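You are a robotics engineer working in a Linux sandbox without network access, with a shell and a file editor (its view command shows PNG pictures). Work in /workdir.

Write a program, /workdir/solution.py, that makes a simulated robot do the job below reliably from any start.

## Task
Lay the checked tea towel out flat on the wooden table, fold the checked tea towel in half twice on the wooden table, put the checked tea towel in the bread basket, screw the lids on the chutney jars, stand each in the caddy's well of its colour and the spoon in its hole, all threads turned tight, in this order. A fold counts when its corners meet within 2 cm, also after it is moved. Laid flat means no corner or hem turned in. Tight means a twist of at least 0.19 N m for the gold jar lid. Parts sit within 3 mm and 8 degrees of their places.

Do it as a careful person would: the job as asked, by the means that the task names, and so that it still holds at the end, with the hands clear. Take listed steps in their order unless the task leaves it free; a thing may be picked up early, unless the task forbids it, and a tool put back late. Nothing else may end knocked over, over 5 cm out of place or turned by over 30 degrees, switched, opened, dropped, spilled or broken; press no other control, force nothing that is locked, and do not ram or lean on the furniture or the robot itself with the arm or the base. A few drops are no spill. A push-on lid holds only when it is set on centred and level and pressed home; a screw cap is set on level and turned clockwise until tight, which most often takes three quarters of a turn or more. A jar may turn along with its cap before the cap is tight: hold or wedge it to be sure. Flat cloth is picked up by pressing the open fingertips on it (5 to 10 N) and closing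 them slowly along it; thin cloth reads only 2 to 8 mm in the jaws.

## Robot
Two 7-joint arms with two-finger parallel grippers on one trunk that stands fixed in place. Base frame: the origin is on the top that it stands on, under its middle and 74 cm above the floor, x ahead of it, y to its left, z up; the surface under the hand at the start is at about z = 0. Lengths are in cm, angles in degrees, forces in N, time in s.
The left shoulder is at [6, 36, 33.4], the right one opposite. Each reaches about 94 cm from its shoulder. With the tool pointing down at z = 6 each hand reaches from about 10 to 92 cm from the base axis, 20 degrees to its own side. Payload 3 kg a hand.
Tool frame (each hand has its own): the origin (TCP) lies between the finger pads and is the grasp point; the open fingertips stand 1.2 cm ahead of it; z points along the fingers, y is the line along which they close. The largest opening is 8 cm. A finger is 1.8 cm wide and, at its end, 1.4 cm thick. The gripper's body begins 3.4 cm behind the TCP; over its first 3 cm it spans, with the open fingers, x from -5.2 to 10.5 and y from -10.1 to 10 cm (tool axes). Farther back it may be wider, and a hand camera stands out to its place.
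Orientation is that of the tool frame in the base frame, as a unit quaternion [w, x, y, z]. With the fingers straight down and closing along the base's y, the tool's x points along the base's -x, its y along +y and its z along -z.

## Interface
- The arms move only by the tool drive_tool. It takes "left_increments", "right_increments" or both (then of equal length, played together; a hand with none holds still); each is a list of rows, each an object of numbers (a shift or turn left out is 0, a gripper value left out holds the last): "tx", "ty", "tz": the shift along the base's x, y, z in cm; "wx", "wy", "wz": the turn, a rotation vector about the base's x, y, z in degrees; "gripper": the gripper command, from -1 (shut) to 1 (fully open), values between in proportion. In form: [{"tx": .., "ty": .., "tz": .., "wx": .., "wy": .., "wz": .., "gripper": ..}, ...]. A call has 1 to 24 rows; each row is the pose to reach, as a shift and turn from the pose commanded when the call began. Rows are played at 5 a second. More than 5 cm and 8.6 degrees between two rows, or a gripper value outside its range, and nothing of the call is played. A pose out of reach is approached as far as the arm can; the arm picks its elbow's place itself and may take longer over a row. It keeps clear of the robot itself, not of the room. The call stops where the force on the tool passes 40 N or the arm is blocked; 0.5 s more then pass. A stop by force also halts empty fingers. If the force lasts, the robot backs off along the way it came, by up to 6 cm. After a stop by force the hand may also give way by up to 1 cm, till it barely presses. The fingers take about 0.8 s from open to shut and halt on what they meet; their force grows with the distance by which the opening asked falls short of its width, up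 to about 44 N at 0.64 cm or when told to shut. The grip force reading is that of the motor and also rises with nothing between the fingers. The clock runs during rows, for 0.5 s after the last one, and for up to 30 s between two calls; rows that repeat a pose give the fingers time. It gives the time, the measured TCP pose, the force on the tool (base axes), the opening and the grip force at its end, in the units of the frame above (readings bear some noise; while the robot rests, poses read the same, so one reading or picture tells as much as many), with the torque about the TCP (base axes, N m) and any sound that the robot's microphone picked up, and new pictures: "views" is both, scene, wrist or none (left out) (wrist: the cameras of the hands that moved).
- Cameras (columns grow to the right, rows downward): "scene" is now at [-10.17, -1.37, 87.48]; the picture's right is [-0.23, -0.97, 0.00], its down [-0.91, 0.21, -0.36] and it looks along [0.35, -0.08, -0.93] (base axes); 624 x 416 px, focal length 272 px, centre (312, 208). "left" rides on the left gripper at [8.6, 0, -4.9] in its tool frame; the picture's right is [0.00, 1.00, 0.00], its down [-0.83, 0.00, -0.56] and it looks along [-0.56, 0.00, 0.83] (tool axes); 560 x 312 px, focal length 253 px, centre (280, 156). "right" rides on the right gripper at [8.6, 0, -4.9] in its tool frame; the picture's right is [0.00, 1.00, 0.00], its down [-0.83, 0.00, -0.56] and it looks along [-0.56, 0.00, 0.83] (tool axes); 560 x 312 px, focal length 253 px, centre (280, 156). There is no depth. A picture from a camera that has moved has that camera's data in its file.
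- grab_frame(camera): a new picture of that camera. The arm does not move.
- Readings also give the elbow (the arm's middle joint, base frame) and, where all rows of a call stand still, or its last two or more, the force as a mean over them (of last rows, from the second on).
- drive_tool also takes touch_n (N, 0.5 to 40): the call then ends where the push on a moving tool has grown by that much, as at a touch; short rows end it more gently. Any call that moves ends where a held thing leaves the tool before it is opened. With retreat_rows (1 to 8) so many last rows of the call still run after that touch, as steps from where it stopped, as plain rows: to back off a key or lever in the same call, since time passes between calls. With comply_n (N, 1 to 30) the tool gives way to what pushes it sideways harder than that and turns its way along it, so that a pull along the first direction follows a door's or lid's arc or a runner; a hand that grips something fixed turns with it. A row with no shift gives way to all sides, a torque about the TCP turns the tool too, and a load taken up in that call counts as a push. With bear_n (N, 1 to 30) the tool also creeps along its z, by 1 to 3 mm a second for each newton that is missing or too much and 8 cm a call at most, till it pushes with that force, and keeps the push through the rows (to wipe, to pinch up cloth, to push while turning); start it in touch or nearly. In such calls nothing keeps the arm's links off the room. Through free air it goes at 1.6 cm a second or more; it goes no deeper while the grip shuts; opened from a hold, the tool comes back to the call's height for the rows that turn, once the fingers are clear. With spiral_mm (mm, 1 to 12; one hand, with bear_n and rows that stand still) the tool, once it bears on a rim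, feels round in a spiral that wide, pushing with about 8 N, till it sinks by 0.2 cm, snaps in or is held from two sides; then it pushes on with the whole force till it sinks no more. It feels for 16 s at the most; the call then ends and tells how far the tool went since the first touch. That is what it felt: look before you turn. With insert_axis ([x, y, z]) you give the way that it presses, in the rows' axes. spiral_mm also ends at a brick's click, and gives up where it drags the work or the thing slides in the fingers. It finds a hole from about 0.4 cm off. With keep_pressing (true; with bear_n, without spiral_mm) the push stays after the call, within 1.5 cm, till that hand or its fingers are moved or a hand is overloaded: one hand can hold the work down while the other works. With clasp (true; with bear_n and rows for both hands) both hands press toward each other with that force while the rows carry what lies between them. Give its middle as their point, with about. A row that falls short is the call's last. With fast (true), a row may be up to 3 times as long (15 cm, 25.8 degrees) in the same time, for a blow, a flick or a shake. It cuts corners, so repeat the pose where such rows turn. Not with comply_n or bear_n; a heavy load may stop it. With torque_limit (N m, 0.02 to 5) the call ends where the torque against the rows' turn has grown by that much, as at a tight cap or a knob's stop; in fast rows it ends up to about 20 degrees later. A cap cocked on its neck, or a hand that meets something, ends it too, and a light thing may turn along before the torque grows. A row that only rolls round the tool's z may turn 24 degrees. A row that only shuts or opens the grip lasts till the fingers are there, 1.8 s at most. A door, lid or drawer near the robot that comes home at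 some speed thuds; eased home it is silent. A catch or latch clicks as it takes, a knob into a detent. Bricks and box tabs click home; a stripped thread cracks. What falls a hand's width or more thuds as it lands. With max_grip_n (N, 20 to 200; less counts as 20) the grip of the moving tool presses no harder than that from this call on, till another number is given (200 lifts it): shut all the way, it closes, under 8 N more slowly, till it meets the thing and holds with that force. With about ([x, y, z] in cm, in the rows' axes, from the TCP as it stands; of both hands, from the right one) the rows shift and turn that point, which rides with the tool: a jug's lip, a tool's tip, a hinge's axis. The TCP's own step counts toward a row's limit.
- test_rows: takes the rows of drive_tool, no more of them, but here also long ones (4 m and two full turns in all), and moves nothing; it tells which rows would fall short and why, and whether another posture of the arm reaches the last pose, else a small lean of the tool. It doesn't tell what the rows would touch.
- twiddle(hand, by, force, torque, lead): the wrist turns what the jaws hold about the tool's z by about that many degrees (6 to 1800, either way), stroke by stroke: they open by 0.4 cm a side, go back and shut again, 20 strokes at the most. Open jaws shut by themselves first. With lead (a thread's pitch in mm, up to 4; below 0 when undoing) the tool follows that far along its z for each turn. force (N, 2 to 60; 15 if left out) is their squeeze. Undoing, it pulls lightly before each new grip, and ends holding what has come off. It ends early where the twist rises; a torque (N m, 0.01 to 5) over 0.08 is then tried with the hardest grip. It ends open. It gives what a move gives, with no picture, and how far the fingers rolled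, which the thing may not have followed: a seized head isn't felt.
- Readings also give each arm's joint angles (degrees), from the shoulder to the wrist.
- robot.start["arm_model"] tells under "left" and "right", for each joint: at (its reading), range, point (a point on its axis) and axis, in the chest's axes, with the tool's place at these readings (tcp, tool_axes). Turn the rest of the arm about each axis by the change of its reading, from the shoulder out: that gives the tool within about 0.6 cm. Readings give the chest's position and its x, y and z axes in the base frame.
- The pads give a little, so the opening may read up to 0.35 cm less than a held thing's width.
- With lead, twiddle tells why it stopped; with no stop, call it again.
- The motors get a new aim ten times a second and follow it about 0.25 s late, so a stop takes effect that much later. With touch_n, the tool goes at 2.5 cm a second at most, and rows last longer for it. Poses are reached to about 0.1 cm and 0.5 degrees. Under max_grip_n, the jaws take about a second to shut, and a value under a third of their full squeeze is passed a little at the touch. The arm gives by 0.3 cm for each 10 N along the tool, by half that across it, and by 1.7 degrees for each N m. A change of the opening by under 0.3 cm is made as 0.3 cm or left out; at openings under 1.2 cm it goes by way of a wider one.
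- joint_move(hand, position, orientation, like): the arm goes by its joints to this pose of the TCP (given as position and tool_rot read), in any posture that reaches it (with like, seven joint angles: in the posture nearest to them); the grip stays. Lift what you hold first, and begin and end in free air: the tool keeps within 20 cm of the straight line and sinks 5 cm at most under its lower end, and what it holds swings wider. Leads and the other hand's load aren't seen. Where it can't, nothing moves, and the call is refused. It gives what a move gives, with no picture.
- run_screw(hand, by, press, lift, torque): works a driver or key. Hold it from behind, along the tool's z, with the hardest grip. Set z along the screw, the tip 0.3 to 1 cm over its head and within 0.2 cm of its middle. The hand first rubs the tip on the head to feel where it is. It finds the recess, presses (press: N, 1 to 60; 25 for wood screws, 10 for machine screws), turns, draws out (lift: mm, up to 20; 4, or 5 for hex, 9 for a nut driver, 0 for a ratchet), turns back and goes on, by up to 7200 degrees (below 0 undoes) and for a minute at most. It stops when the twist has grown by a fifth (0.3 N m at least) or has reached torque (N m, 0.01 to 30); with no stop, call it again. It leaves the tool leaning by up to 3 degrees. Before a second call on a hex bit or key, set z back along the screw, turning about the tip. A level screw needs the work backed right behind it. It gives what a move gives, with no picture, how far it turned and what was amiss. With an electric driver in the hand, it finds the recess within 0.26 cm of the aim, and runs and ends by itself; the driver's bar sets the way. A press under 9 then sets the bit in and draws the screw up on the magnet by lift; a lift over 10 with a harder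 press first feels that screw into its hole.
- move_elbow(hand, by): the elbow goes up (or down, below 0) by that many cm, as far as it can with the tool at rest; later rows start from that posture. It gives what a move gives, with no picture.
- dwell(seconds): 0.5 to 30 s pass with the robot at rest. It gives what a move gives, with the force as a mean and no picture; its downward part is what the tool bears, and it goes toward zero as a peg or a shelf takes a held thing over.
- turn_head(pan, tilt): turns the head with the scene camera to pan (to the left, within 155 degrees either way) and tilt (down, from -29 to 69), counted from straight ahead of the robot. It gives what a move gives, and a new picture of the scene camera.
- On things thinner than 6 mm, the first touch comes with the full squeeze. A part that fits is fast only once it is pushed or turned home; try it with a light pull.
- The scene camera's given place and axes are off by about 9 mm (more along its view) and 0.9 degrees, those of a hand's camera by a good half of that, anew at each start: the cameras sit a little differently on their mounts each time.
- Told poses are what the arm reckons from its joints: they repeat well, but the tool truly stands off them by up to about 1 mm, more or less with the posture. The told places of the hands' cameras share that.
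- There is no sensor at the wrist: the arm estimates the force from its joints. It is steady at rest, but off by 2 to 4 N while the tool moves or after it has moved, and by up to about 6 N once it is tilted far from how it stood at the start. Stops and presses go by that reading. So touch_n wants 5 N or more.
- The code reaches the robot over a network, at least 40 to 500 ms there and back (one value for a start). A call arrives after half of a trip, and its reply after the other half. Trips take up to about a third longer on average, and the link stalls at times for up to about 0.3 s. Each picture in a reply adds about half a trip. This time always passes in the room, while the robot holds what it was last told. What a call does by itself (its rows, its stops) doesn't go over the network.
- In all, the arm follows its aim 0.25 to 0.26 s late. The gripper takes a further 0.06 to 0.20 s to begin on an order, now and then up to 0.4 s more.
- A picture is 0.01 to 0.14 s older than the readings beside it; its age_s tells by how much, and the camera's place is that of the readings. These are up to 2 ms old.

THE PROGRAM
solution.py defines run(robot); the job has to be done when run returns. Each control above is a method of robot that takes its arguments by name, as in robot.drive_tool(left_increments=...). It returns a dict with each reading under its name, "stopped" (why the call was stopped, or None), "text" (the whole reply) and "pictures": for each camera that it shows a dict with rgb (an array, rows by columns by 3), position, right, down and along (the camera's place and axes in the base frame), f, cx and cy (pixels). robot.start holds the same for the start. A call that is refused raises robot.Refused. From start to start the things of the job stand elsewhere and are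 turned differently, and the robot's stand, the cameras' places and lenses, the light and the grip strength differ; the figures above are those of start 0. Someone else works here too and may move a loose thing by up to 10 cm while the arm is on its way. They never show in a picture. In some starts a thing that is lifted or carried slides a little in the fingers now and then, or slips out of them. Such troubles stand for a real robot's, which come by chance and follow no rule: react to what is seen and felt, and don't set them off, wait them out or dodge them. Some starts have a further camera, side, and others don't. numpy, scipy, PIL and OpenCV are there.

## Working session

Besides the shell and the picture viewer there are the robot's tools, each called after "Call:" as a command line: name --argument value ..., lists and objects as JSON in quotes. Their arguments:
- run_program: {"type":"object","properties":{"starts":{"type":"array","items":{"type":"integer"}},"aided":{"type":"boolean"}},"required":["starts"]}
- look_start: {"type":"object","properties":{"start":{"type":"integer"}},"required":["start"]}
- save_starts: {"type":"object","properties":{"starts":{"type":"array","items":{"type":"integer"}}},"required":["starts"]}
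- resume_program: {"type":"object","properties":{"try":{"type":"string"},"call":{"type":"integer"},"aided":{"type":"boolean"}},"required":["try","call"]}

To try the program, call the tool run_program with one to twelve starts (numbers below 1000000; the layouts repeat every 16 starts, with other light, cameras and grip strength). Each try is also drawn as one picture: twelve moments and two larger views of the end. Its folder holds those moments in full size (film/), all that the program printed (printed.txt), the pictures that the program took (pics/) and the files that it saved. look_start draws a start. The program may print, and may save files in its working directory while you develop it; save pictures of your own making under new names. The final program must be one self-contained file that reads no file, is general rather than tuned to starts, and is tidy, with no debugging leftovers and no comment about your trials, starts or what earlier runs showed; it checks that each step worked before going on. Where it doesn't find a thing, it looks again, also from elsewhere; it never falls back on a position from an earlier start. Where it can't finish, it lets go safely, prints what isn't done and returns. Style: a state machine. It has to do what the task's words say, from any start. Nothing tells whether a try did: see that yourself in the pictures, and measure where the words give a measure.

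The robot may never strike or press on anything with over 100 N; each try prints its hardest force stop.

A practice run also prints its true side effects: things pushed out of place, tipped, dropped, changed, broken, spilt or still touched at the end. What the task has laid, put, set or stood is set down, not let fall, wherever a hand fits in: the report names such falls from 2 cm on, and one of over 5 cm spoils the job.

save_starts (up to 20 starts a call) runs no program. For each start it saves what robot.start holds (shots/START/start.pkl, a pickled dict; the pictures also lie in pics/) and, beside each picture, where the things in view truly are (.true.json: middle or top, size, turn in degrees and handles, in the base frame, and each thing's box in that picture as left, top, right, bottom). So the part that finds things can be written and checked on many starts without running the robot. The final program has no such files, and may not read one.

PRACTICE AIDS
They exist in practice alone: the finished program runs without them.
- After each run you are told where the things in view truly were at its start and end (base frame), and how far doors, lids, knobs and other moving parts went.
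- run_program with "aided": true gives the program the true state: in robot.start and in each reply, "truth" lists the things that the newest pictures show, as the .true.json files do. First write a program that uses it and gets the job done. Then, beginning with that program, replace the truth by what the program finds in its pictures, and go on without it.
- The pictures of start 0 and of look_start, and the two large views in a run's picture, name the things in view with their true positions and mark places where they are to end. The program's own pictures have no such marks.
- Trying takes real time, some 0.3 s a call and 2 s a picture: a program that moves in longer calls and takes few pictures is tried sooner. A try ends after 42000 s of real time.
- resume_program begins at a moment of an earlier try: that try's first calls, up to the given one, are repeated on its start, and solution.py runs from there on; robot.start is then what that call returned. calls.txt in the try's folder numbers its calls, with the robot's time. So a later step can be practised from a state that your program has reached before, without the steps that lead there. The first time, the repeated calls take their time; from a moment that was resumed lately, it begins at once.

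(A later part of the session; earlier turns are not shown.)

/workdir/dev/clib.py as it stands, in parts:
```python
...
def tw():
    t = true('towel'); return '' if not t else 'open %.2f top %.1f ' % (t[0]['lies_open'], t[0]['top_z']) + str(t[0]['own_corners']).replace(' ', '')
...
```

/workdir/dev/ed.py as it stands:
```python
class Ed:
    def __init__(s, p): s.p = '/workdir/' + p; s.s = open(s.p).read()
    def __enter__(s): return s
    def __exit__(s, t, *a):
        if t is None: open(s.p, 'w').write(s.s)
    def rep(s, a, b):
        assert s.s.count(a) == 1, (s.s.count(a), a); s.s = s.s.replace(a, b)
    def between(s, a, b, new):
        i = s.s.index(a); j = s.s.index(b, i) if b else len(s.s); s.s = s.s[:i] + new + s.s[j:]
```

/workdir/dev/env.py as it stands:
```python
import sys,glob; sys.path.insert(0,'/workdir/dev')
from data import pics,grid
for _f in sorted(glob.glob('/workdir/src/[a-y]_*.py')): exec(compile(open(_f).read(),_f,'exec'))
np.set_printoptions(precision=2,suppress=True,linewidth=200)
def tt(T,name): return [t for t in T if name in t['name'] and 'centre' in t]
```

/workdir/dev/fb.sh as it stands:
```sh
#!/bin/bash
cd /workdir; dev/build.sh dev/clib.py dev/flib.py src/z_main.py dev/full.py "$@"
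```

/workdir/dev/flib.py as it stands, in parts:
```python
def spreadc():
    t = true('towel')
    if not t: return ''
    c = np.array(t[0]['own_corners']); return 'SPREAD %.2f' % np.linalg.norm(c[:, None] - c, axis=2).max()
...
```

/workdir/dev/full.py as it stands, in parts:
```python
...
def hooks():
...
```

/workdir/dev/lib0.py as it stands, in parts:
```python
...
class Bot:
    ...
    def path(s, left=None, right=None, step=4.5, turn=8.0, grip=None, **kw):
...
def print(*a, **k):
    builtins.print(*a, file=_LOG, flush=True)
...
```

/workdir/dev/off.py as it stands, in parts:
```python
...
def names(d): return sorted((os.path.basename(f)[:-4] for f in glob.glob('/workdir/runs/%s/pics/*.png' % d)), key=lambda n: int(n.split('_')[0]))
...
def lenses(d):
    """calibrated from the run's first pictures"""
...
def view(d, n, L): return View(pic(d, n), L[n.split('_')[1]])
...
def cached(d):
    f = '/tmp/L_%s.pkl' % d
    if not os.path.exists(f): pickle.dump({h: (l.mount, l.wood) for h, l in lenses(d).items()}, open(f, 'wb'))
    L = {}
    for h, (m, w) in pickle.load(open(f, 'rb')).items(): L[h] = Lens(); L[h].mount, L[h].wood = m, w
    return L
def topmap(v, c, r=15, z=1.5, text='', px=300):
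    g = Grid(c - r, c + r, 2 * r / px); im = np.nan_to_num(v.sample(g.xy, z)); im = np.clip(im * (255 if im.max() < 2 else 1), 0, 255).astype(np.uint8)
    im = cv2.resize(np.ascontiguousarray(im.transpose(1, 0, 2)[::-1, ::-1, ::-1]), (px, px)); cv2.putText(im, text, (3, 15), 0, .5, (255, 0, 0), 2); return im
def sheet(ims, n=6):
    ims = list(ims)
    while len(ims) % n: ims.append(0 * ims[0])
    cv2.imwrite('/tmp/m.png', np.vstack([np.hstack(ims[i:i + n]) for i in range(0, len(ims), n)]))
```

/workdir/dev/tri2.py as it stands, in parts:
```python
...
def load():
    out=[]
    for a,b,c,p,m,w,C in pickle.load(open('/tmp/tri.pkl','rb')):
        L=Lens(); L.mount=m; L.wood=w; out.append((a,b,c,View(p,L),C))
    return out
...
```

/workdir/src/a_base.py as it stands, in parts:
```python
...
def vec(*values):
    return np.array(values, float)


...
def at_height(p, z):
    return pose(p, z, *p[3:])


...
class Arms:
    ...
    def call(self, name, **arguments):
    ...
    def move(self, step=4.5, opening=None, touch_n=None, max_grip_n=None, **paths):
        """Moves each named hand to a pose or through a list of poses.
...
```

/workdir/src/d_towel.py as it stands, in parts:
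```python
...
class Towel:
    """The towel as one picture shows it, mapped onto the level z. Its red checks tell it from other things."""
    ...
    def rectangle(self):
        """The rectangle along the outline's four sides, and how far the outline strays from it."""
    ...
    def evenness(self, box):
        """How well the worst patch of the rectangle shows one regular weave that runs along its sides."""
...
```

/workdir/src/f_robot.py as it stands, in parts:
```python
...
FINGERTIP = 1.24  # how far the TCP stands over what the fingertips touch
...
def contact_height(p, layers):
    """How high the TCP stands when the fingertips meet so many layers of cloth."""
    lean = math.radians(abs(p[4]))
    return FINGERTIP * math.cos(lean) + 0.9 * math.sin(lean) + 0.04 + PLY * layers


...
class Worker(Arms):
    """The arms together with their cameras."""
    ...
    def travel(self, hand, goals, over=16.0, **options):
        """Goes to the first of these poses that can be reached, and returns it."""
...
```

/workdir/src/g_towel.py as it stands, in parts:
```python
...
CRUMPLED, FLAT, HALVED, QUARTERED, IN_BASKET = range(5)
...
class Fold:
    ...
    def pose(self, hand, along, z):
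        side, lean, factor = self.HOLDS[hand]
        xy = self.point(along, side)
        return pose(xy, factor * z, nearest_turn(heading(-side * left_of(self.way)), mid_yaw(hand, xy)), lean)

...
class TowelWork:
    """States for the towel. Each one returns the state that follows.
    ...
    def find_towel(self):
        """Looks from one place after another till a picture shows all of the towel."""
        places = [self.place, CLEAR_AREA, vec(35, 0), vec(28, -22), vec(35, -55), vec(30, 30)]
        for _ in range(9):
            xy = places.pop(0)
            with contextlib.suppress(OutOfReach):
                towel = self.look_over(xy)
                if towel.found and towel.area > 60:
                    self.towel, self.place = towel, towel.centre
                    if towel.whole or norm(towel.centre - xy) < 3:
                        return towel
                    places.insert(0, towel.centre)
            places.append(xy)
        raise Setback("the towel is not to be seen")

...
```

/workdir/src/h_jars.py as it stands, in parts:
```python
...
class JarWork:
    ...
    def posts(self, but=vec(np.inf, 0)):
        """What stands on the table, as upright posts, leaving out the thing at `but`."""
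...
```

View /tmp/m.png

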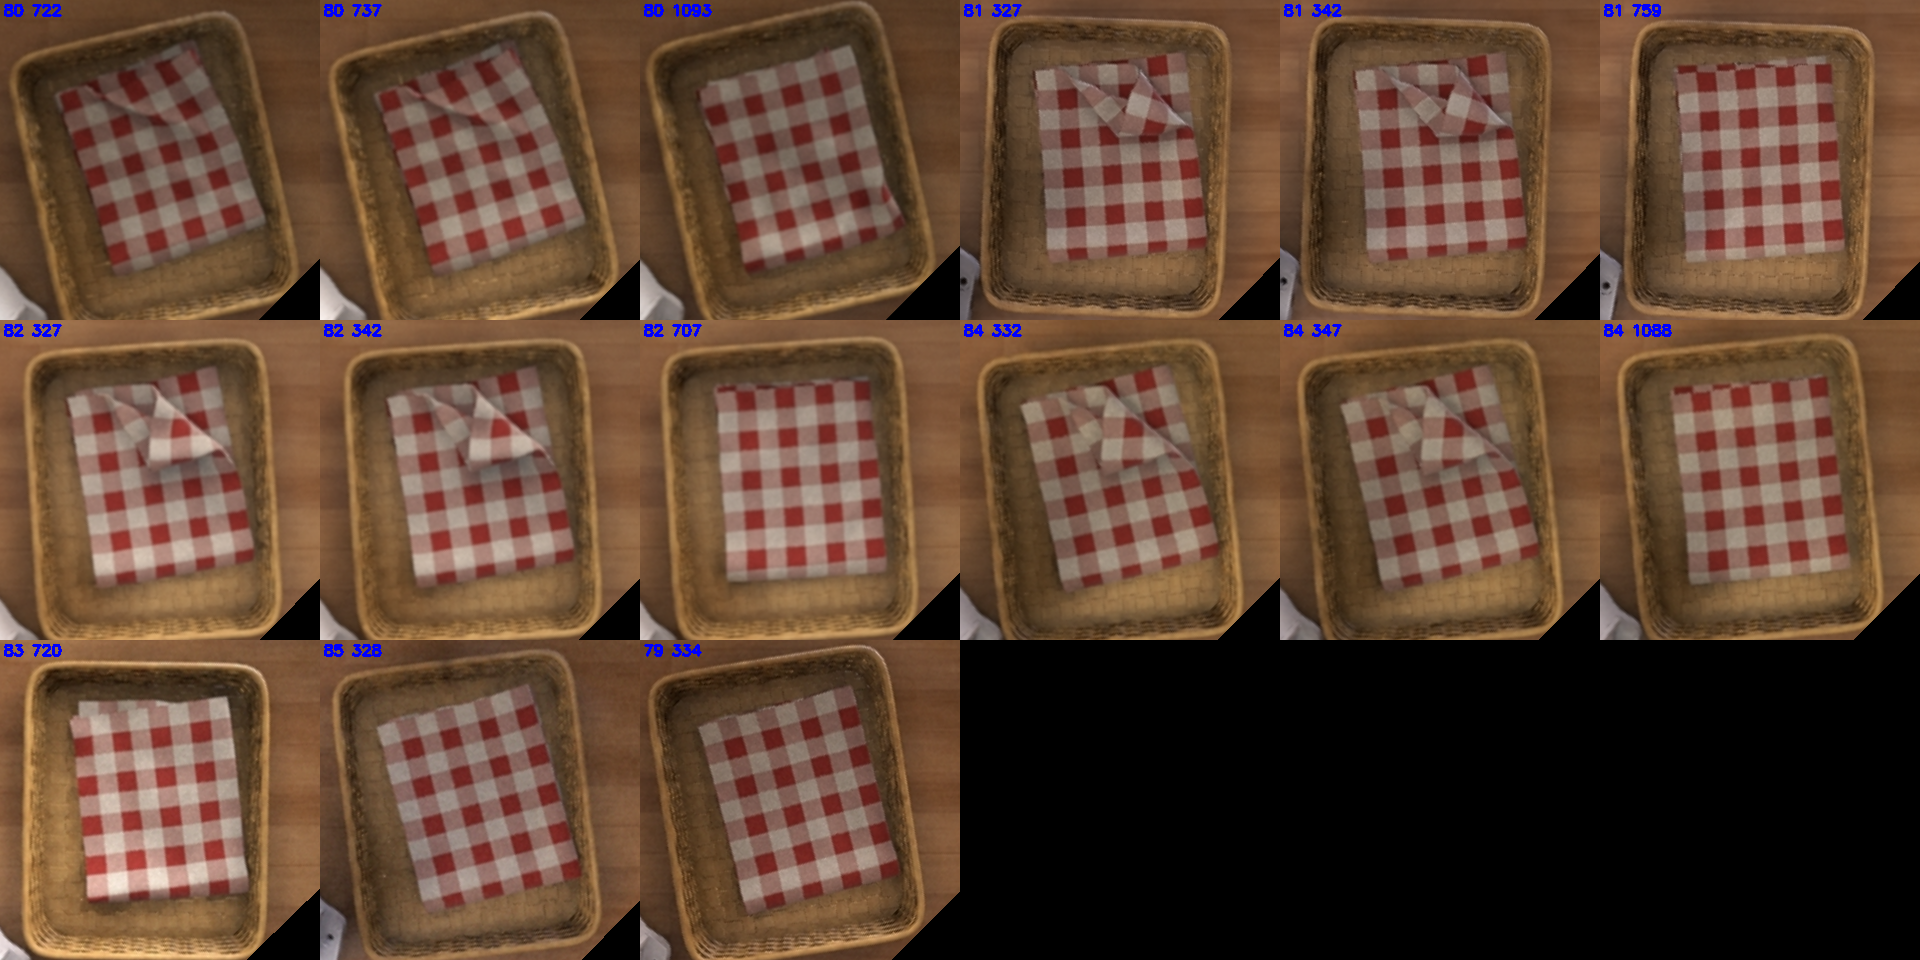

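```bash
cd /workdir && for s in 81 82; do grep -n grab runs/202_start$s/calls.txt | awk '{print $1}' | cut -d: -f1 | tr '\n' ' '; echo; done; awk '$1>=300 && $1<=345' runs/202_start82/calls.txt | awk '{printf "%s:%s:%s ", $1,$2,$4}'
```

```text
4 7 10 13 16 19 22 28 31 34 37 40 43 46 52 55 77 80 91 94 108 111 131 137 138 157 165 170 177 178 198 207 215 229 237 245 253 262 276 284 299 314 324 327 349 352 374 377 380 397 400 411 420 423 434 443 446 457 466 469 480 483 497 500 520 526 527 546 554 562 570 576 583 584 605 614 622 630 644 652 660 668 677 691 699 702 708 711 717 724 729 739 747 777 788 798 809 847 850 853 868 873 876 879 892 901 904 914 917 
4 7 10 13 16 19 22 28 31 34 37 40 43 46 52 55 69 72 83 86 100 103 125 131 132 150 158 164 171 172 193 202 210 218 232 240 248 256 265 279 286 301 316 326 329 332 346 349 360 369 373 385 394 397 408 417 420 431 434 448 451 473 479 480 498 506 514 522 530 536 543 544 565 574 582 596 604 612 620 629 643 650 653 659 662 668 674 679 689 697 726 737 748 756 786 789 792 806 811 814 817 831 840 843 853 856 
```

```bash
cd /workdir; cat > /tmp/b3.py <<'EOF'
exec(open('dev/off.py').read())
ims=[]
for s,n,t in ((80,722,'under'),(81,327,'over'),(82,327,'over'),(84,332,'over'),(78,328,''),(79,334,''),(85,328,''),(86,316,''),(87,357,''),(88,340,''),(77,631,''),(82,707,'')):
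    d='202_start%d'%s; N=names(d); i=N.index('%d_right'%n)
    im=cv2.imread('runs/%s/pics/%s.png'%(d,N[i-1])); cv2.putText(im,'%d %s %s'%(s,N[i-1],t),(3,15),0,.5,(255,0,0),2); ims.append(cv2.resize(im,(480,267)))
sheet(ims,4); cv2.imwrite('/tmp/m2.png',cv2.imread('/tmp/m.png'))
ims=[]
for s,n,t in ((80,722,'under'),(81,327,'over'),(82,327,'over'),(84,332,'over'),(78,328,''),(79,334,''),(85,328,''),(86,316,''),(87,357,''),(88,340,''),(77,631,''),(82,707,'')):
    d='202_start%d'%s; N=names(d); i=N.index('%d_right'%n); m=[x for x in N[:i] if x.endswith('left')][-1]
    ims.append(topmap(view(d,m,cached(d)),vec(55.5,45),14,.2,'%d %s %s'%(s,m,t)))
sheet(ims,6)
EOF
python3 /tmp/b3.py
```

```text
(no output)
```

View /tmp/m2.png

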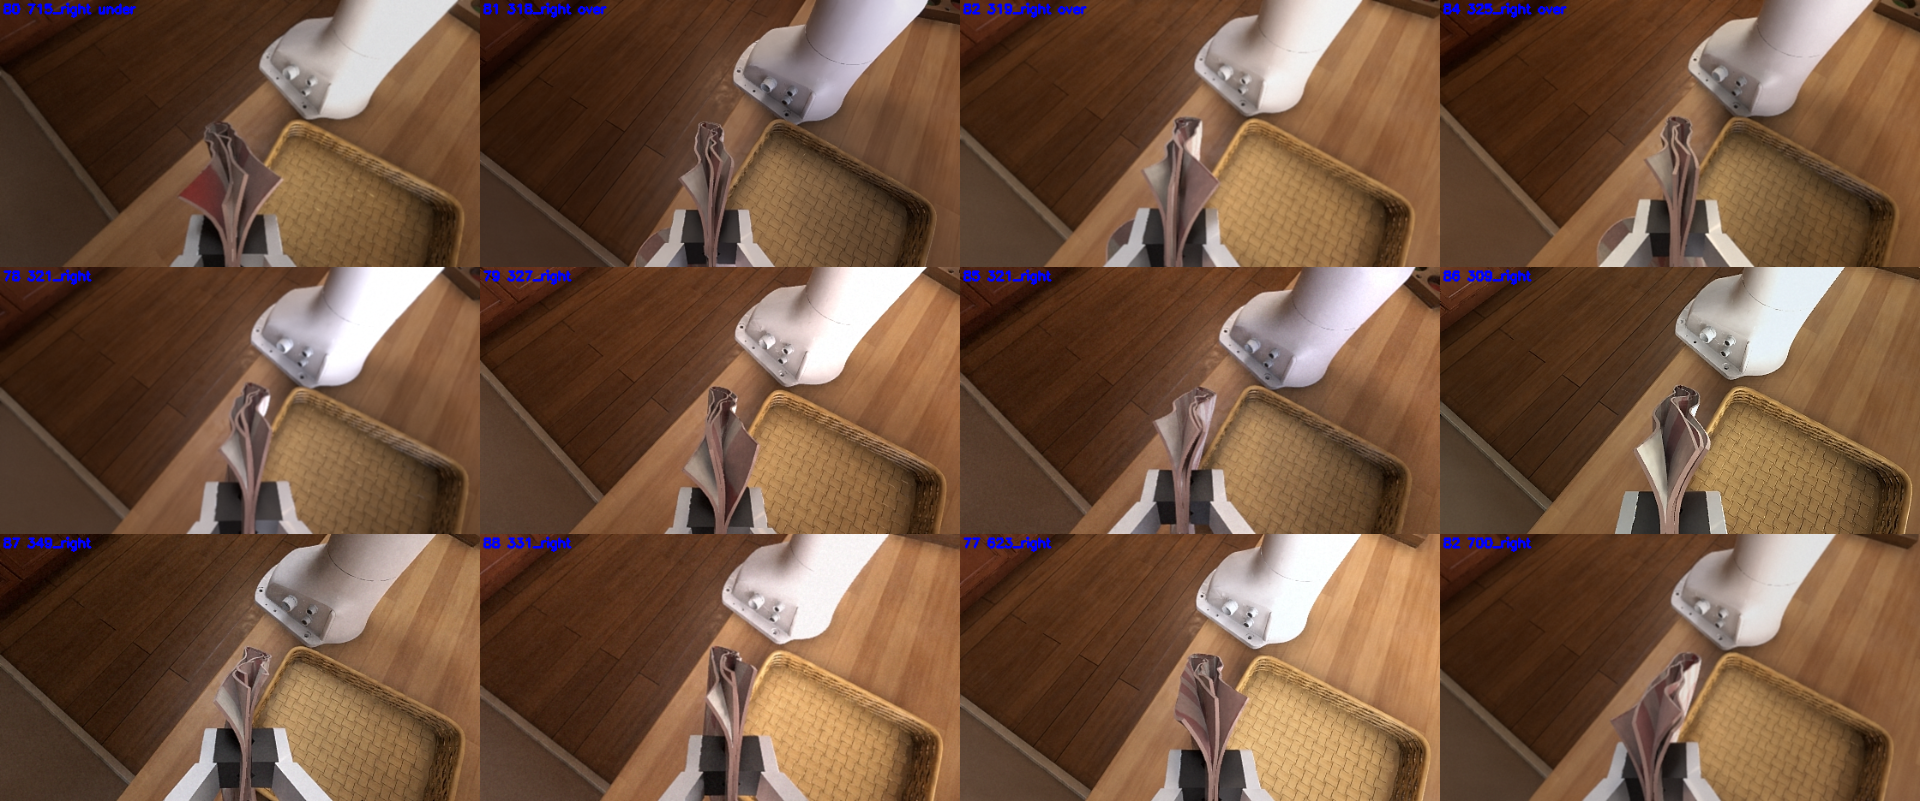

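View /tmp/m.png

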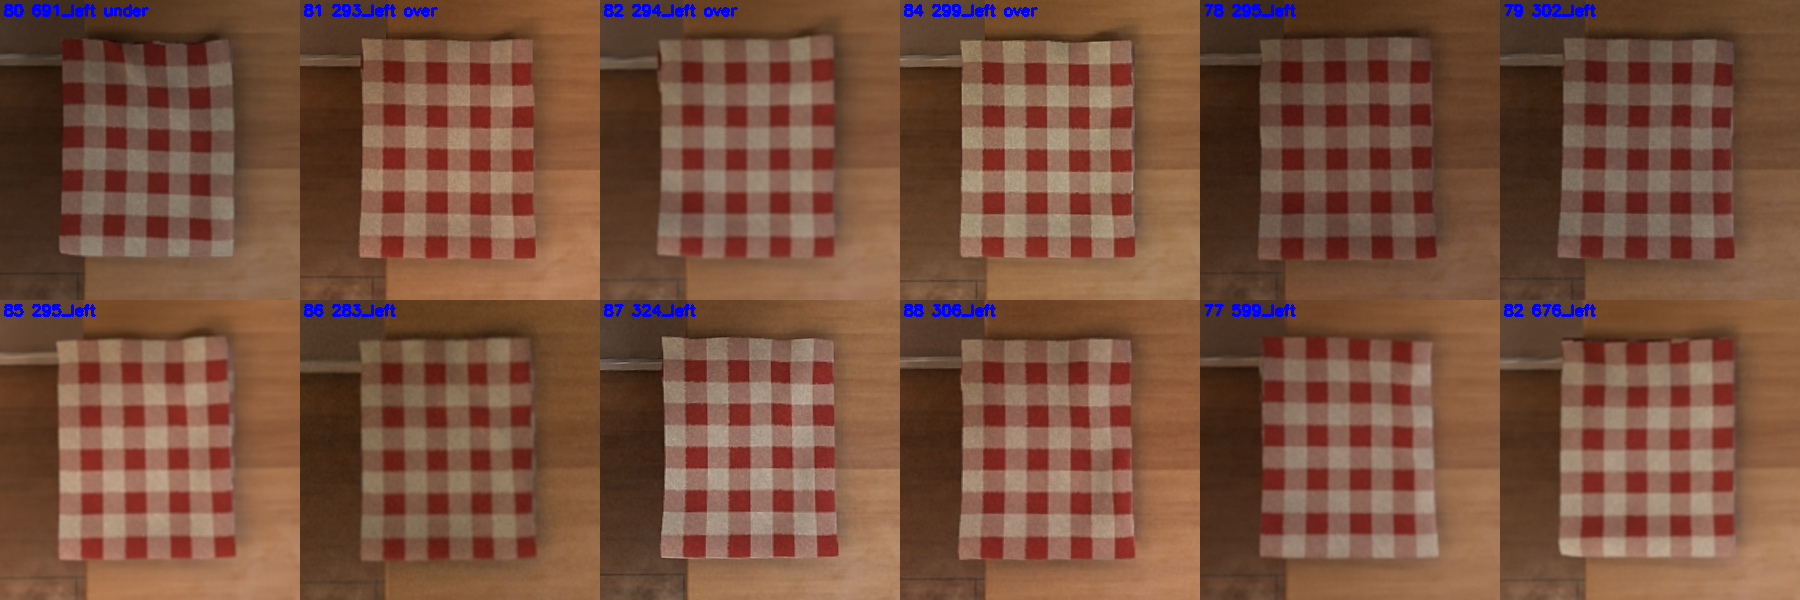

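```bash
cd /workdir && cat dev/build.sh dev/clib.py dev/flib.py; ls dev/*.py | tr '\n' ' '; for s in 84 83 77 80; do grep grab runs/202_start$s/calls.txt | awk '{print $1}' | tr '\n' ' '; echo; done
```

```text
#!/bin/bash
cd /workdir; cat src/[a-y]_*.py dev/dbg.py "$@" > solution.py; python3 -m py_compile solution.py && (python3 -m pyflakes solution.py 2>/dev/null | head)
MOUNTS = {}
def tw():
    t = true('towel'); return '' if not t else 'open %.2f top %.1f ' % (t[0]['lies_open'], t[0]['top_z']) + str(t[0]['own_corners']).replace(' ', '')
def instrument(w, T):
    _look = TowelWork.look; _over = TowelWork.look_over
    def look(self, hand, xy, *a, **k):
        return report(self, hand, _look(self, hand, xy, *a, **k))
    def over(self, xy):
        r = _over(self, xy); return r if hasattr(r, 'told') else report(self, 'over', r)
    TowelWork.look_over = over
    def report(self, hand, r):
        s = ''; r.told = 1
        if r.found:
            b, st = r.rectangle(); s = '%s %.1fx%.1f y%.1f s%.2f e%.2f' % (b.centre, b.depth, b.breadth, b.yaw, st, r.evenness(b) if min(b.depth, b.breadth) > 8 else 0) + ' ' + ' '.join('(%.1f,%.1f|%.2f)' % (*c.xy, c.likeness) for c in r.corners(.6))
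        log('   look', hand[0], r.found and r.whole, s, '\n        ', tw(), spreadc() if self.stage > 2 else ''); return r
    TowelWork.look = look
    _p = Worker.pinch
    def pinch(self, g, *a, **k):
        try: return _p(self, g, *a, **k)
        finally: log('   pinch', *['%s %s w%.2f' % (h[0], g[h][[0, 1, 3]], self.width(h)) for h in g])
    Worker.pinch = pinch
    _t = TowelWork.tauten
    def taut(self, l):
        r = _t(self, l); log('   taut %.1f' % r, self.worker.force('left')); return r
    TowelWork.tauten = taut
def machine(w, T, state, limit=14, stop=()):
    n = 0
    while state and n < limit and state.__name__ not in stop:
        n += 1; log(state.__name__, w.reading['time_s'], 'call', NCALL[0])
        try: state = state()
        except Setback as e:
            log('SETBACK', e)
            try: T.recover()
            except Setback as e: log('SETBACK in recover', e)
            state = T.survey
    log('end', w.reading['time_s'], 'call', NCALL[0], round(time.time() - _T0))
    pickle.dump(TRUTH.get('all'), open('truth.pkl', 'wb'))
def restore(robot):
    """dev/resume.txt: one line per resume, 'rundir stage laid state stop1,stop2'"""
    spec = open('/workdir/dev/resume.txt').read().split('\n')[variant()].split(); log(spec)
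    w = Worker(robot); w.reading = dict(w.reading); w.reading['pictures'] = pickle.load(open('/workdir/shots/0/start.pkl', 'rb'))['pictures']
    J = JarWork(w); T = TowelWork(w); instrument(w, T)
    for line in open('/workdir/runs/%s/log.txt' % spec[0]):
        k, _, v = line.partition(' ')
        if k in ('MOUNTS', 'WOOD', 'POSTS'): log(line.strip()); v = eval(v)
        if k == 'MOUNTS':
            for l, m in zip(w.lenses.values(), v): l.mount = np.array(m)
        if k == 'WOOD':
            for l, m in zip(w.lenses.values(), v): l.wood = np.array(m)
        if k == 'POSTS': w.posts = {'tray': [tuple(p) for p in v]}
    T.place = CLEAR_AREA if len(spec) < 5 or "EDGE" not in spec[-1] else vec(50, 45); T.stage = int(spec[1]); T.laid = bool(int(spec[2])); NCALL[0] = int(spec[3])
    if 'left_position' not in w.reading: w.call('dwell', seconds=0.5)
    return w, J, T, spec[4:]
def see(w, tag):
    w.call('grab_frame', camera='scene'); log('  ', tag, tw())
def watch(w):
    _c, _g = Worker.carry, Worker.grip
    def carry(self, *a, **k):
        _c(self, *a, **k); see(self, 'carried')
    def grip(self, h, o, **k):
        if o == 0: self.view(h)
        _g(self, h, o, **k); log('   grip', h, o, self.width(h))
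    Worker.carry, Worker.grip = carry, grip
def spreadc():
    t = true('towel')
    if not t: return ''
    c = np.array(t[0]['own_corners']); return 'SPREAD %.2f' % np.linalg.norm(c[:, None] - c, axis=2).max()
def see(w, tag):
    w.call('grab_frame', camera='scene'); log('  ', tag, tw(), spreadc())
def go(T, n, state='survey'): _wt(T, getattr(T, state), T.survey, n)
def offs(w, tag, cam='scene'):
    w.call('grab_frame', camera=cam); t = true('towel')
    if not t: log('  ', tag, 'unseen'); return
    c = np.array(t[0]['own_corners']); log('  ', tag, 'c2', c[2], *['%d:(%.1f,%.1f,%.1f)' % (i, *(c[i] - c[2])) for i in (3, 0, 1)], spreadc(), 'mid', t[0]['centre'], 'w %.2f %.2f' % (w.width('left'), w.width('right')), 'call', NCALL[0])
dev/c1.py dev/cam.py dev/clib.py dev/cyc.py dev/data.py dev/dbg.py dev/drag.py dev/e1.py dev/e2.py dev/e3.py dev/ed.py dev/env.py dev/f2.py dev/f2pics.py dev/f3.py dev/f4.py dev/f5.py dev/f6.py dev/f7.py dev/f8.py dev/f9.py dev/first.py dev/flib.py dev/fold.py dev/fs.py dev/fs2.py dev/fs3.py dev/full.py dev/g1.py dev/g2.py dev/j1.py dev/j2.py dev/j3.py dev/j4.py dev/j5.py dev/k1.py dev/k2.py dev/k7.py dev/kin.py dev/last.py dev/leaf.py dev/lib0.py dev/lid.py dev/lid2.py dev/m2.py dev/m3.py dev/mont.py dev/montr.py dev/mv.py dev/off.py dev/pl.py dev/r1.py dev/r2.py dev/r3.py dev/r4.py dev/r5.py dev/reach.py dev/sc.py dev/seq.py dev/shelf.py dev/shots.py dev/side.py dev/slib.py dev/spy.py dev/t1.py dev/t10.py dev/t11.py dev/t11lib.py dev/t12.py dev/t13.py dev/t14.py dev/t15.py dev/t16.py dev/t17.py dev/t18.py dev/t19.py dev/t2.py dev/t20.py dev/t21.py dev/t22.py dev/t22lib.py dev/t23.py dev/t24.py dev/t25.py dev/t26.py dev/t27.py dev/t28.py dev/t29.py dev/t3.py dev/t4.py dev/t5.py dev/t6.py dev/t7.py dev/t8.py dev/t9.py dev/tp.py dev/trail.py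 dev/tri.py dev/tri2.py dev/turn.py dev/v1.py dev/v10.py dev/v2.py dev/v20.py dev/v21.py dev/v22.py dev/v23.py dev/v24.py dev/v25.py dev/v3.py dev/v4.py dev/v5.py dev/v6.py dev/v7.py dev/v8.py dev/v9.py dev/x1.py dev/zoom.py 4 7 10 13 16 19 22 28 31 34 37 40 43 46 52 55 77 80 91 94 108 111 133 139 140 159 167 173 180 181 202 211 219 233 241 249 257 266 280 287 302 317 327 330 333 343 346 349 363 366 377 386 389 396 407 416 419 430 433 447 450 470 473 484 487 501 504 524 527 534 545 548 562 565 585 588 599 602 616 625 629 640 651 654 658 669 678 682 694 703 707 721 724 736 745 748 759 762 776 785 789 800 803 817 820 840 846 847 866 874 882 890 896 903 904 924 933 941 949 963 971 979 987 996 1010 1017 1020 1026 1029 1035 1042 1047 1056 1064 1098 1104 1114 1122 1156 1159 1162 1175 1180 1183 1186 1201 1211 1214 1230 1233 1246 1249 
4 7 10 13 16 19 22 28 31 34 37 40 43 46 52 55 69 72 83 86 100 103 125 131 132 150 158 166 172 181 182 203 207 219 228 232 244 253 256 267 270 284 287 307 313 314 334 339 340 360 365 366 384 387 398 401 415 424 428 439 442 457 460 480 486 487 506 514 522 528 535 536 557 566 574 582 590 604 612 620 628 637 651 659 662 668 671 677 683 688 697 705 735 740 750 758 788 791 794 809 814 817 820 833 842 845 855 858 
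4 7 10 13 16 19 22 28 31 34 37 40 43 46 52 55 73 76 87 90 104 107 127 132 133 151 159 167 173 174 193 201 209 217 223 224 243 251 259 269 277 285 288 299 302 316 325 329 340 343 357 360 380 386 387 407 415 423 431 439 445 452 453 474 483 491 499 507 521 529 537 545 554 568 576 579 585 588 594 600 607 616 624 654 666 676 684 714 717 720 734 739 742 745 758 767 776 786 789 
4 7 10 13 16 19 22 28 31 34 37 40 43 46 52 55 77 80 91 94 109 112 132 136 147 150 164 167 189 194 195 213 221 227 234 235 255 258 269 278 281 288 299 302 316 325 328 332 343 346 361 364 384 387 399 402 413 416 430 439 442 446 457 460 474 477 499 505 506 525 533 541 547 555 556 577 586 594 608 616 624 632 641 655 662 677 692 702 705 708 722 725 736 745 748 759 768 771 782 792 795 806 809 823 826 847 853 854 873 881 887 894 895 916 925 933 941 949 957 971 979 987 995 1004 1018 1025 1028 1034 1037 1043 1049 1054 1063 1071 1101 1110 1119 1127 1159 1162 1165 1181 1186 1189 1192 1205 1214 1217 1227 1230 
```

```bash
cd /workdir && cat > dev/trace.py <<'EOF'
exec(open('/workdir/dev/off.py').read())
# trace.py run_start:first:last ... : maps of the survey pictures
cv2.setNumThreads(1); ims=[]
for spec in sys.argv[1:]:
    d,a,b=spec.split(':'); L=cached(d)
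    for n in names(d):
        k=int(n.split('_')[0])
        if not int(a)<=k<=int(b) or not n.endswith('left'): continue
        if json.load(open('/workdir/runs/%s/pics/%s.json'%(d,n)))['position'][2]<33: continue
        v=view(d,n,L); T=Towel(v,vec(54,32),32); t=''
        if T.found:
            box,s=T.rectangle(); e=T.evenness(box) if min(box.depth,box.breadth)>8 else 0; t='s%.1f e%.2f'%(s,e)
            print(d[-2:],k,box.centre.round(1),'%.1fx%.1f y%.1f'%(box.depth,box.breadth,box.yaw),t,end=' | ')
        ims.append(topmap(v,vec(54,31),26,.15,'%s %d %s'%(d.split('start')[1],k,t),270))
sheet(ims,7)
EOF
python3 dev/trace.py 202_start77:165:330 202_start83:165:290 202_start80:140:300
```

```text
77 178 [52.5 29.9] 29.9x39.8 y4.8 s2.7 e0.73 | 77 187 [56.3 30.1] 29.7x39.5 y4.8 s1.8 e0.85 | 77 196 [60.  26.1] 29.2x39.9 y4.6 s1.3 e0.85 | 77 226 [54.1 29.3] 29.8x40.0 y0.1 s1.5 e0.83 | 77 234 [57.8 29.3] 29.7x39.5 y0.2 s1.0 e0.85 | 77 243 [58.1 29.8] 29.3x40.0 y-0.2 s0.6 e0.88 | 77 251 [61.8 25.6] 29.2x40.0 y0.2 s0.6 e0.85 | 77 280 [53.9 29.6] 29.7x40.0 y0.5 s1.5 e0.81 | 77 289 [57.8 29.7] 29.5x39.7 y0.6 s1.0 e0.84 | 77 297 [57.8 29.7] 29.4x39.7 y0.4 s0.9 e0.86 | 77 308 [57.9 29.7] 29.6x39.7 y0.5 s1.0 e0.85 | 77 316 [57.8 29.7] 29.4x39.7 y0.4 s0.8 e0.86 | 77 325 [53.8 25.7] 29.9x40.0 y0.5 s0.8 e0.84 | 83 180 [54.4 29.8] 31.5x39.9 y1.9 s1.4 e0.84 | 83 188 [58.3 30. ] 31.9x39.4 y2.1 s0.5 e0.93 | 83 197 [59.4 29.8] 31.9x39.4 y0.6 s0.6 e0.92 | 83 238 [57.3 31.6] 15.7x40.2 y-7.5 s1.0 e0.51 | 83 266 [54.8 37.9] 11.2x29.7 y-35.7 s3.9 e0.16 | 80 158 [58.1 29.3] 21.7x31.6 y13.0 s6.3 e0.23 | 80 196 [46.3 24.4] 21.9x29.5 y26.9 s7.0 e0.16 | 80 224 [57.1 28.7] 23.4x36.3 y-5.5 s6.1 e0.27 | 80 251 [55.1 28.7] 31.3x39.5 y0.6 s0.8 e0.90 | 80 259 [59.1 29.8] 31.7x39.4 y-0.1 s0.7 e0.91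 | 80 296 [56.8 28.5] 15.0x39.9 y-3.7 s1.0 e0.41 | 
```

View /tmp/m.png

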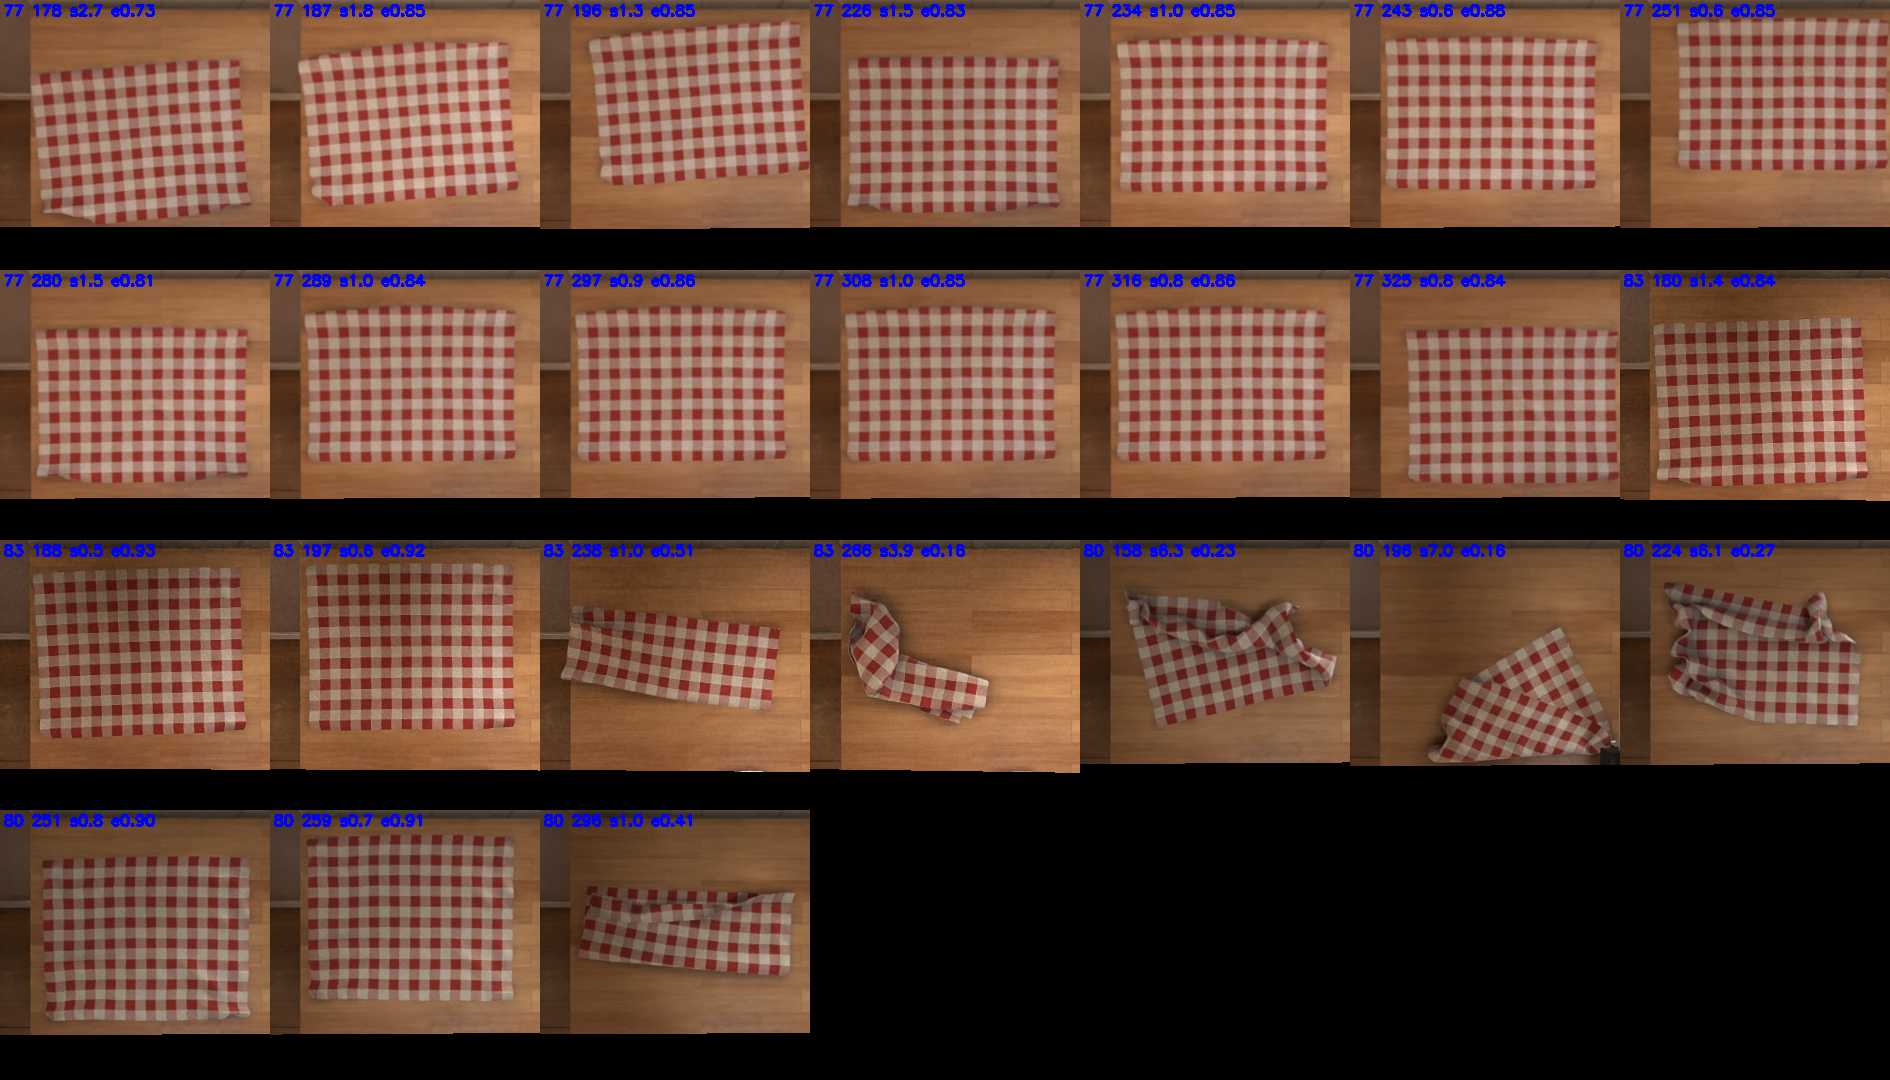

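```bash
cd /workdir && cat dev/dbg.py; cat dev/reach.py | head -60
```

```text
# ---- dev only
import builtins, time, json, pickle
_LOG = open('log.txt', 'a')
def log(*a): builtins.print(*a, file=_LOG, flush=True)
np.set_printoptions(precision=2, suppress=True, linewidth=200)
TRUTH = {}
_T0 = time.time()
_call = Arms.call
def _traced(self, name, **kw):
    out = _call(self, name, **kw)
    if out.get('truth'): TRUTH['now'] = out['truth']; TRUTH.setdefault('all', []).append((out.get('time_s'), out['truth']))
    if out.get('stopped') and 'as was asked' not in out['stopped']: log('  STOP', out['time_s'], out['stopped'][:140])
    return out
Arms.call = _traced
def true(name):
    return [t for t in TRUTH.get('now', []) if name in t['name']]
def st(a, h, tag):
    L = a.reading; log(tag, 't', L['time_s'], a.pose(h), 'F', L[h + '_ft_force'], 'Tz', L[h + '_torque'][2], 'w', L[h + '_width'], 'g', L[h + '_gripper_force'], 'j', [round(x) for x in L[h + '_joint angles']])
def variant():
    f = '/workdir/dev/variant.txt'; k = int(open(f).read()); open(f, 'w').write(str(k + 1)); log('variant', k); return k
NCALL = [0]
def _count(robot_call):
    def f(self, *a, **k):
        NCALL[0] += 1; return robot_call(self, *a, **k)
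    return f
Arms.call = _count(Arms.call); Arms.reaches = _count(Arms.reaches)
CADDIES = [[22.1, 2.3], [23.9, 1.7], [20.5, 4.9], [20.5, 2.7], [23.6, 2.9], [19.7, 2.0], [20.6, 4.2], [18.1, 4.0], [23.3, 1.8], [20.8, 2.0], [24.1, 3.7], [23.4, 5.2], [22.7, 3.1], [21.2, 2.3], [21.1, 2.8], [20.0, 4.3]]
def layout():
    c = next(t['centre'][:2] for _, T in TRUTH['all'] for t in T if 'caddy' in t['name'])
    return int(np.linalg.norm(np.array(CADDIES) - c, axis=1).argmin())
_reaches = Arms.reaches; NFAIL = {}
def reaches(self, hand, path):
    t = self.robot.test_rows; box = []
    class R:
        def test_rows(_, **k): box.append(t(**k)); return box[0]
    rb, self.robot = self.robot, R()
    try: r = _reaches(self, hand, path)
    finally: self.robot = rb
    key = self.reading['time_s']; NFAIL[key] = NFAIL.get(key, 0) + (not r)
    if not r and NFAIL[key] < 3: log('    noreach', hand[0], self.pose(hand).round(), '->', np.atleast_2d(path)[-1].round(), [round(x) for x in self.reading[hand + '_joint angles']], box[0][hand + ' hand would fall short'][:130])
    return r
Arms.reaches = reaches
exec(open('/workdir/dev/env.py').read())
def excess(h,p):
    z=rotation(p).apply([0,0,1]); S=np.r_[SHOULDER[h],33.4]; F=p[:3]-21*z; d=F-S; d=unit(d-(d@z)*z); return norm(F-8.8*d-S)-71.1
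def at(fold,hand,along,up,width,roll,flap=4.3):
    p, slope = fold.pose(hand, along - flap + width / 2, 0), math.sin(math.radians(roll))
    return tipped(shifted(p, -FINGERTIP * slope * fold.way, contact_height(p,4) + up + (width / 2 + 1.4) * slope), fold.way, roll)
if __name__=='__main__':
  print('128',excess('right',pose((51.05,33.33),3.19,-10,14,4)))
  def show(tag,f):
    print(tag,*['%s e%.1f b%.1f'%(s[::3],excess('right',at(f,'right',*s)),min(room_at_back(at(f,h,*s)) for h in HANDS)) for s in((-2.2,.2,8,4),(.9,.2,5.4,4),(2.3,.8,4,10),(4.3,0,2.7,4),(4.3,0,2.7,16))])
  H=lambda r:{"left":(-6.4,22,22,1),"right":(6.2,r,r,1)}
  for o,r in(((57.25,33.55),14),((55.5,34.7),14),((55.5,34.7),22),((53.5,34.7),22),((53.5,33.7),20)): show((o,r),Fold(vec(*o),toward(80),H(r)))
  for l in(-15,-8,0):
    for o in((64.2,29.0),(63,29.),(62,29)): show((o,l),Fold(vec(*o),toward(-1),{"left":(18.5,0,0,1),"right":(-17.5,l,l,1)}))
  for x in(0,-2.5):
    for far in(33.5,32.5,31.5):
      f=Fold(vec(54.8+x,far),toward(88),H(14)); g=Fold(vec(56.5+x*.7,far),toward(79),H(14))
      print(x,far,[round(room_at_back(p),1) for p in(f.pose('left',-18.2,26.5),f.pose('left',-19.8,21.4),g.pose('left',-18.05,17.9),g.pose('left',-13.5,15))])
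```

```bash
cd /workdir && cat > /tmp/e3.py <<'EOF'
import sys; sys.path.insert(0,'/workdir/dev')
from ed import Ed
with Ed('src/g_towel.py') as e:
    e.rep('''        with contextlib.suppress(OutOfReach):
            worker.travel("right", at_height(path[0], 9), over=12, opening=0)
            worker.move(right=path, step=1.0)
''', '''        start = worker.travel("right", [pose(path[0], 8, path[0][3], lean) for lean in (-12, -20, -30)], over=8, opening=0)
        worker.move(right=[at_height(start, path[0][2] + contact_height(start, 0) - FINGERTIP)] + path[1:], step=1.0)
''')
EOF
python3 /tmp/e3.py; mkdir -p dev/L; cp /tmp/L_202* dev/L/; cat > dev/qlib.py <<'EOF'
def resumed(robot, d, stage, place, jars=()):
    import sys; sys.stdout = _LOG
    hooks()
    w = Worker(robot); w.reading = dict(w.reading); w.reading['pictures'] = pickle.load(open('/workdir/shots/0/start.pkl', 'rb'))['pictures']
    T = TowelWork(w)
    for h, (m, wood) in pickle.load(open('/workdir/dev/L/L_%s.pkl' % d, 'rb')).items():
        if h in w.lenses: w.lenses[h].mount, w.lenses[h].wood = m, wood
    w.posts['tray'] = [(*xy, *size) for xy in jars for size in ((5.0, 2.7), (2.7, 5.7))]
    T.stage, T.place = stage, vec(*place)
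    if 'left_position' not in w.reading: w.call('dwell', seconds=0.5)
    return w, T
def snap(w, tag, *cams):
    for c in cams:
        try: w.call('grab_frame', camera=c)
        except Setback: pass
    log('   snap', tag, NCALL[0], tw(), spreadc())
def guarded(f):
    def run(robot):
        import traceback
        try: f(robot)
        except Exception: log(traceback.format_exc())
        log('end', NCALL[0], round(time.time() - _T0))
    return run
EOF
cat > dev/q1.py <<'EOF'
@guarded
def run(robot):
    w, T = resumed(robot, '202_start82', QUARTERED, (55.5, 45))
    _c = Worker.carry
    def carry(self, *a, **k):
        _c(self, *a, **k); snap(self, 'carried', 'side', 'scene', *k)
    Worker.carry = carry
    _s = Worker.shut_gently
    def sg(self, h, *a):
        if h == 'right': snap(self, 'before', 'right', 'scene')
        _s(self, h, *a)
        if h == 'right': snap(self, 'after', 'right', 'scene')
    Worker.shut_gently = sg
    state = T.survey
    while state: state = state()
EOF
dev/fb.sh dev/qlib.py dev/q1.py; ls runs/202_start8[124]/pics/000_*png
```

```text
runs/202_start81/pics/000_left.png
runs/202_start81/pics/000_right.png
runs/202_start81/pics/000_scene.png
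runs/202_start82/pics/000_left.png
runs/202_start82/pics/000_right.png
runs/202_start82/pics/000_scene.png
runs/202_start82/pics/000_side.png
runs/202_start84/pics/000_left.png
runs/202_start84/pics/000_right.png
runs/202_start84/pics/000_scene.png
runs/202_start84/pics/000_side.png
```

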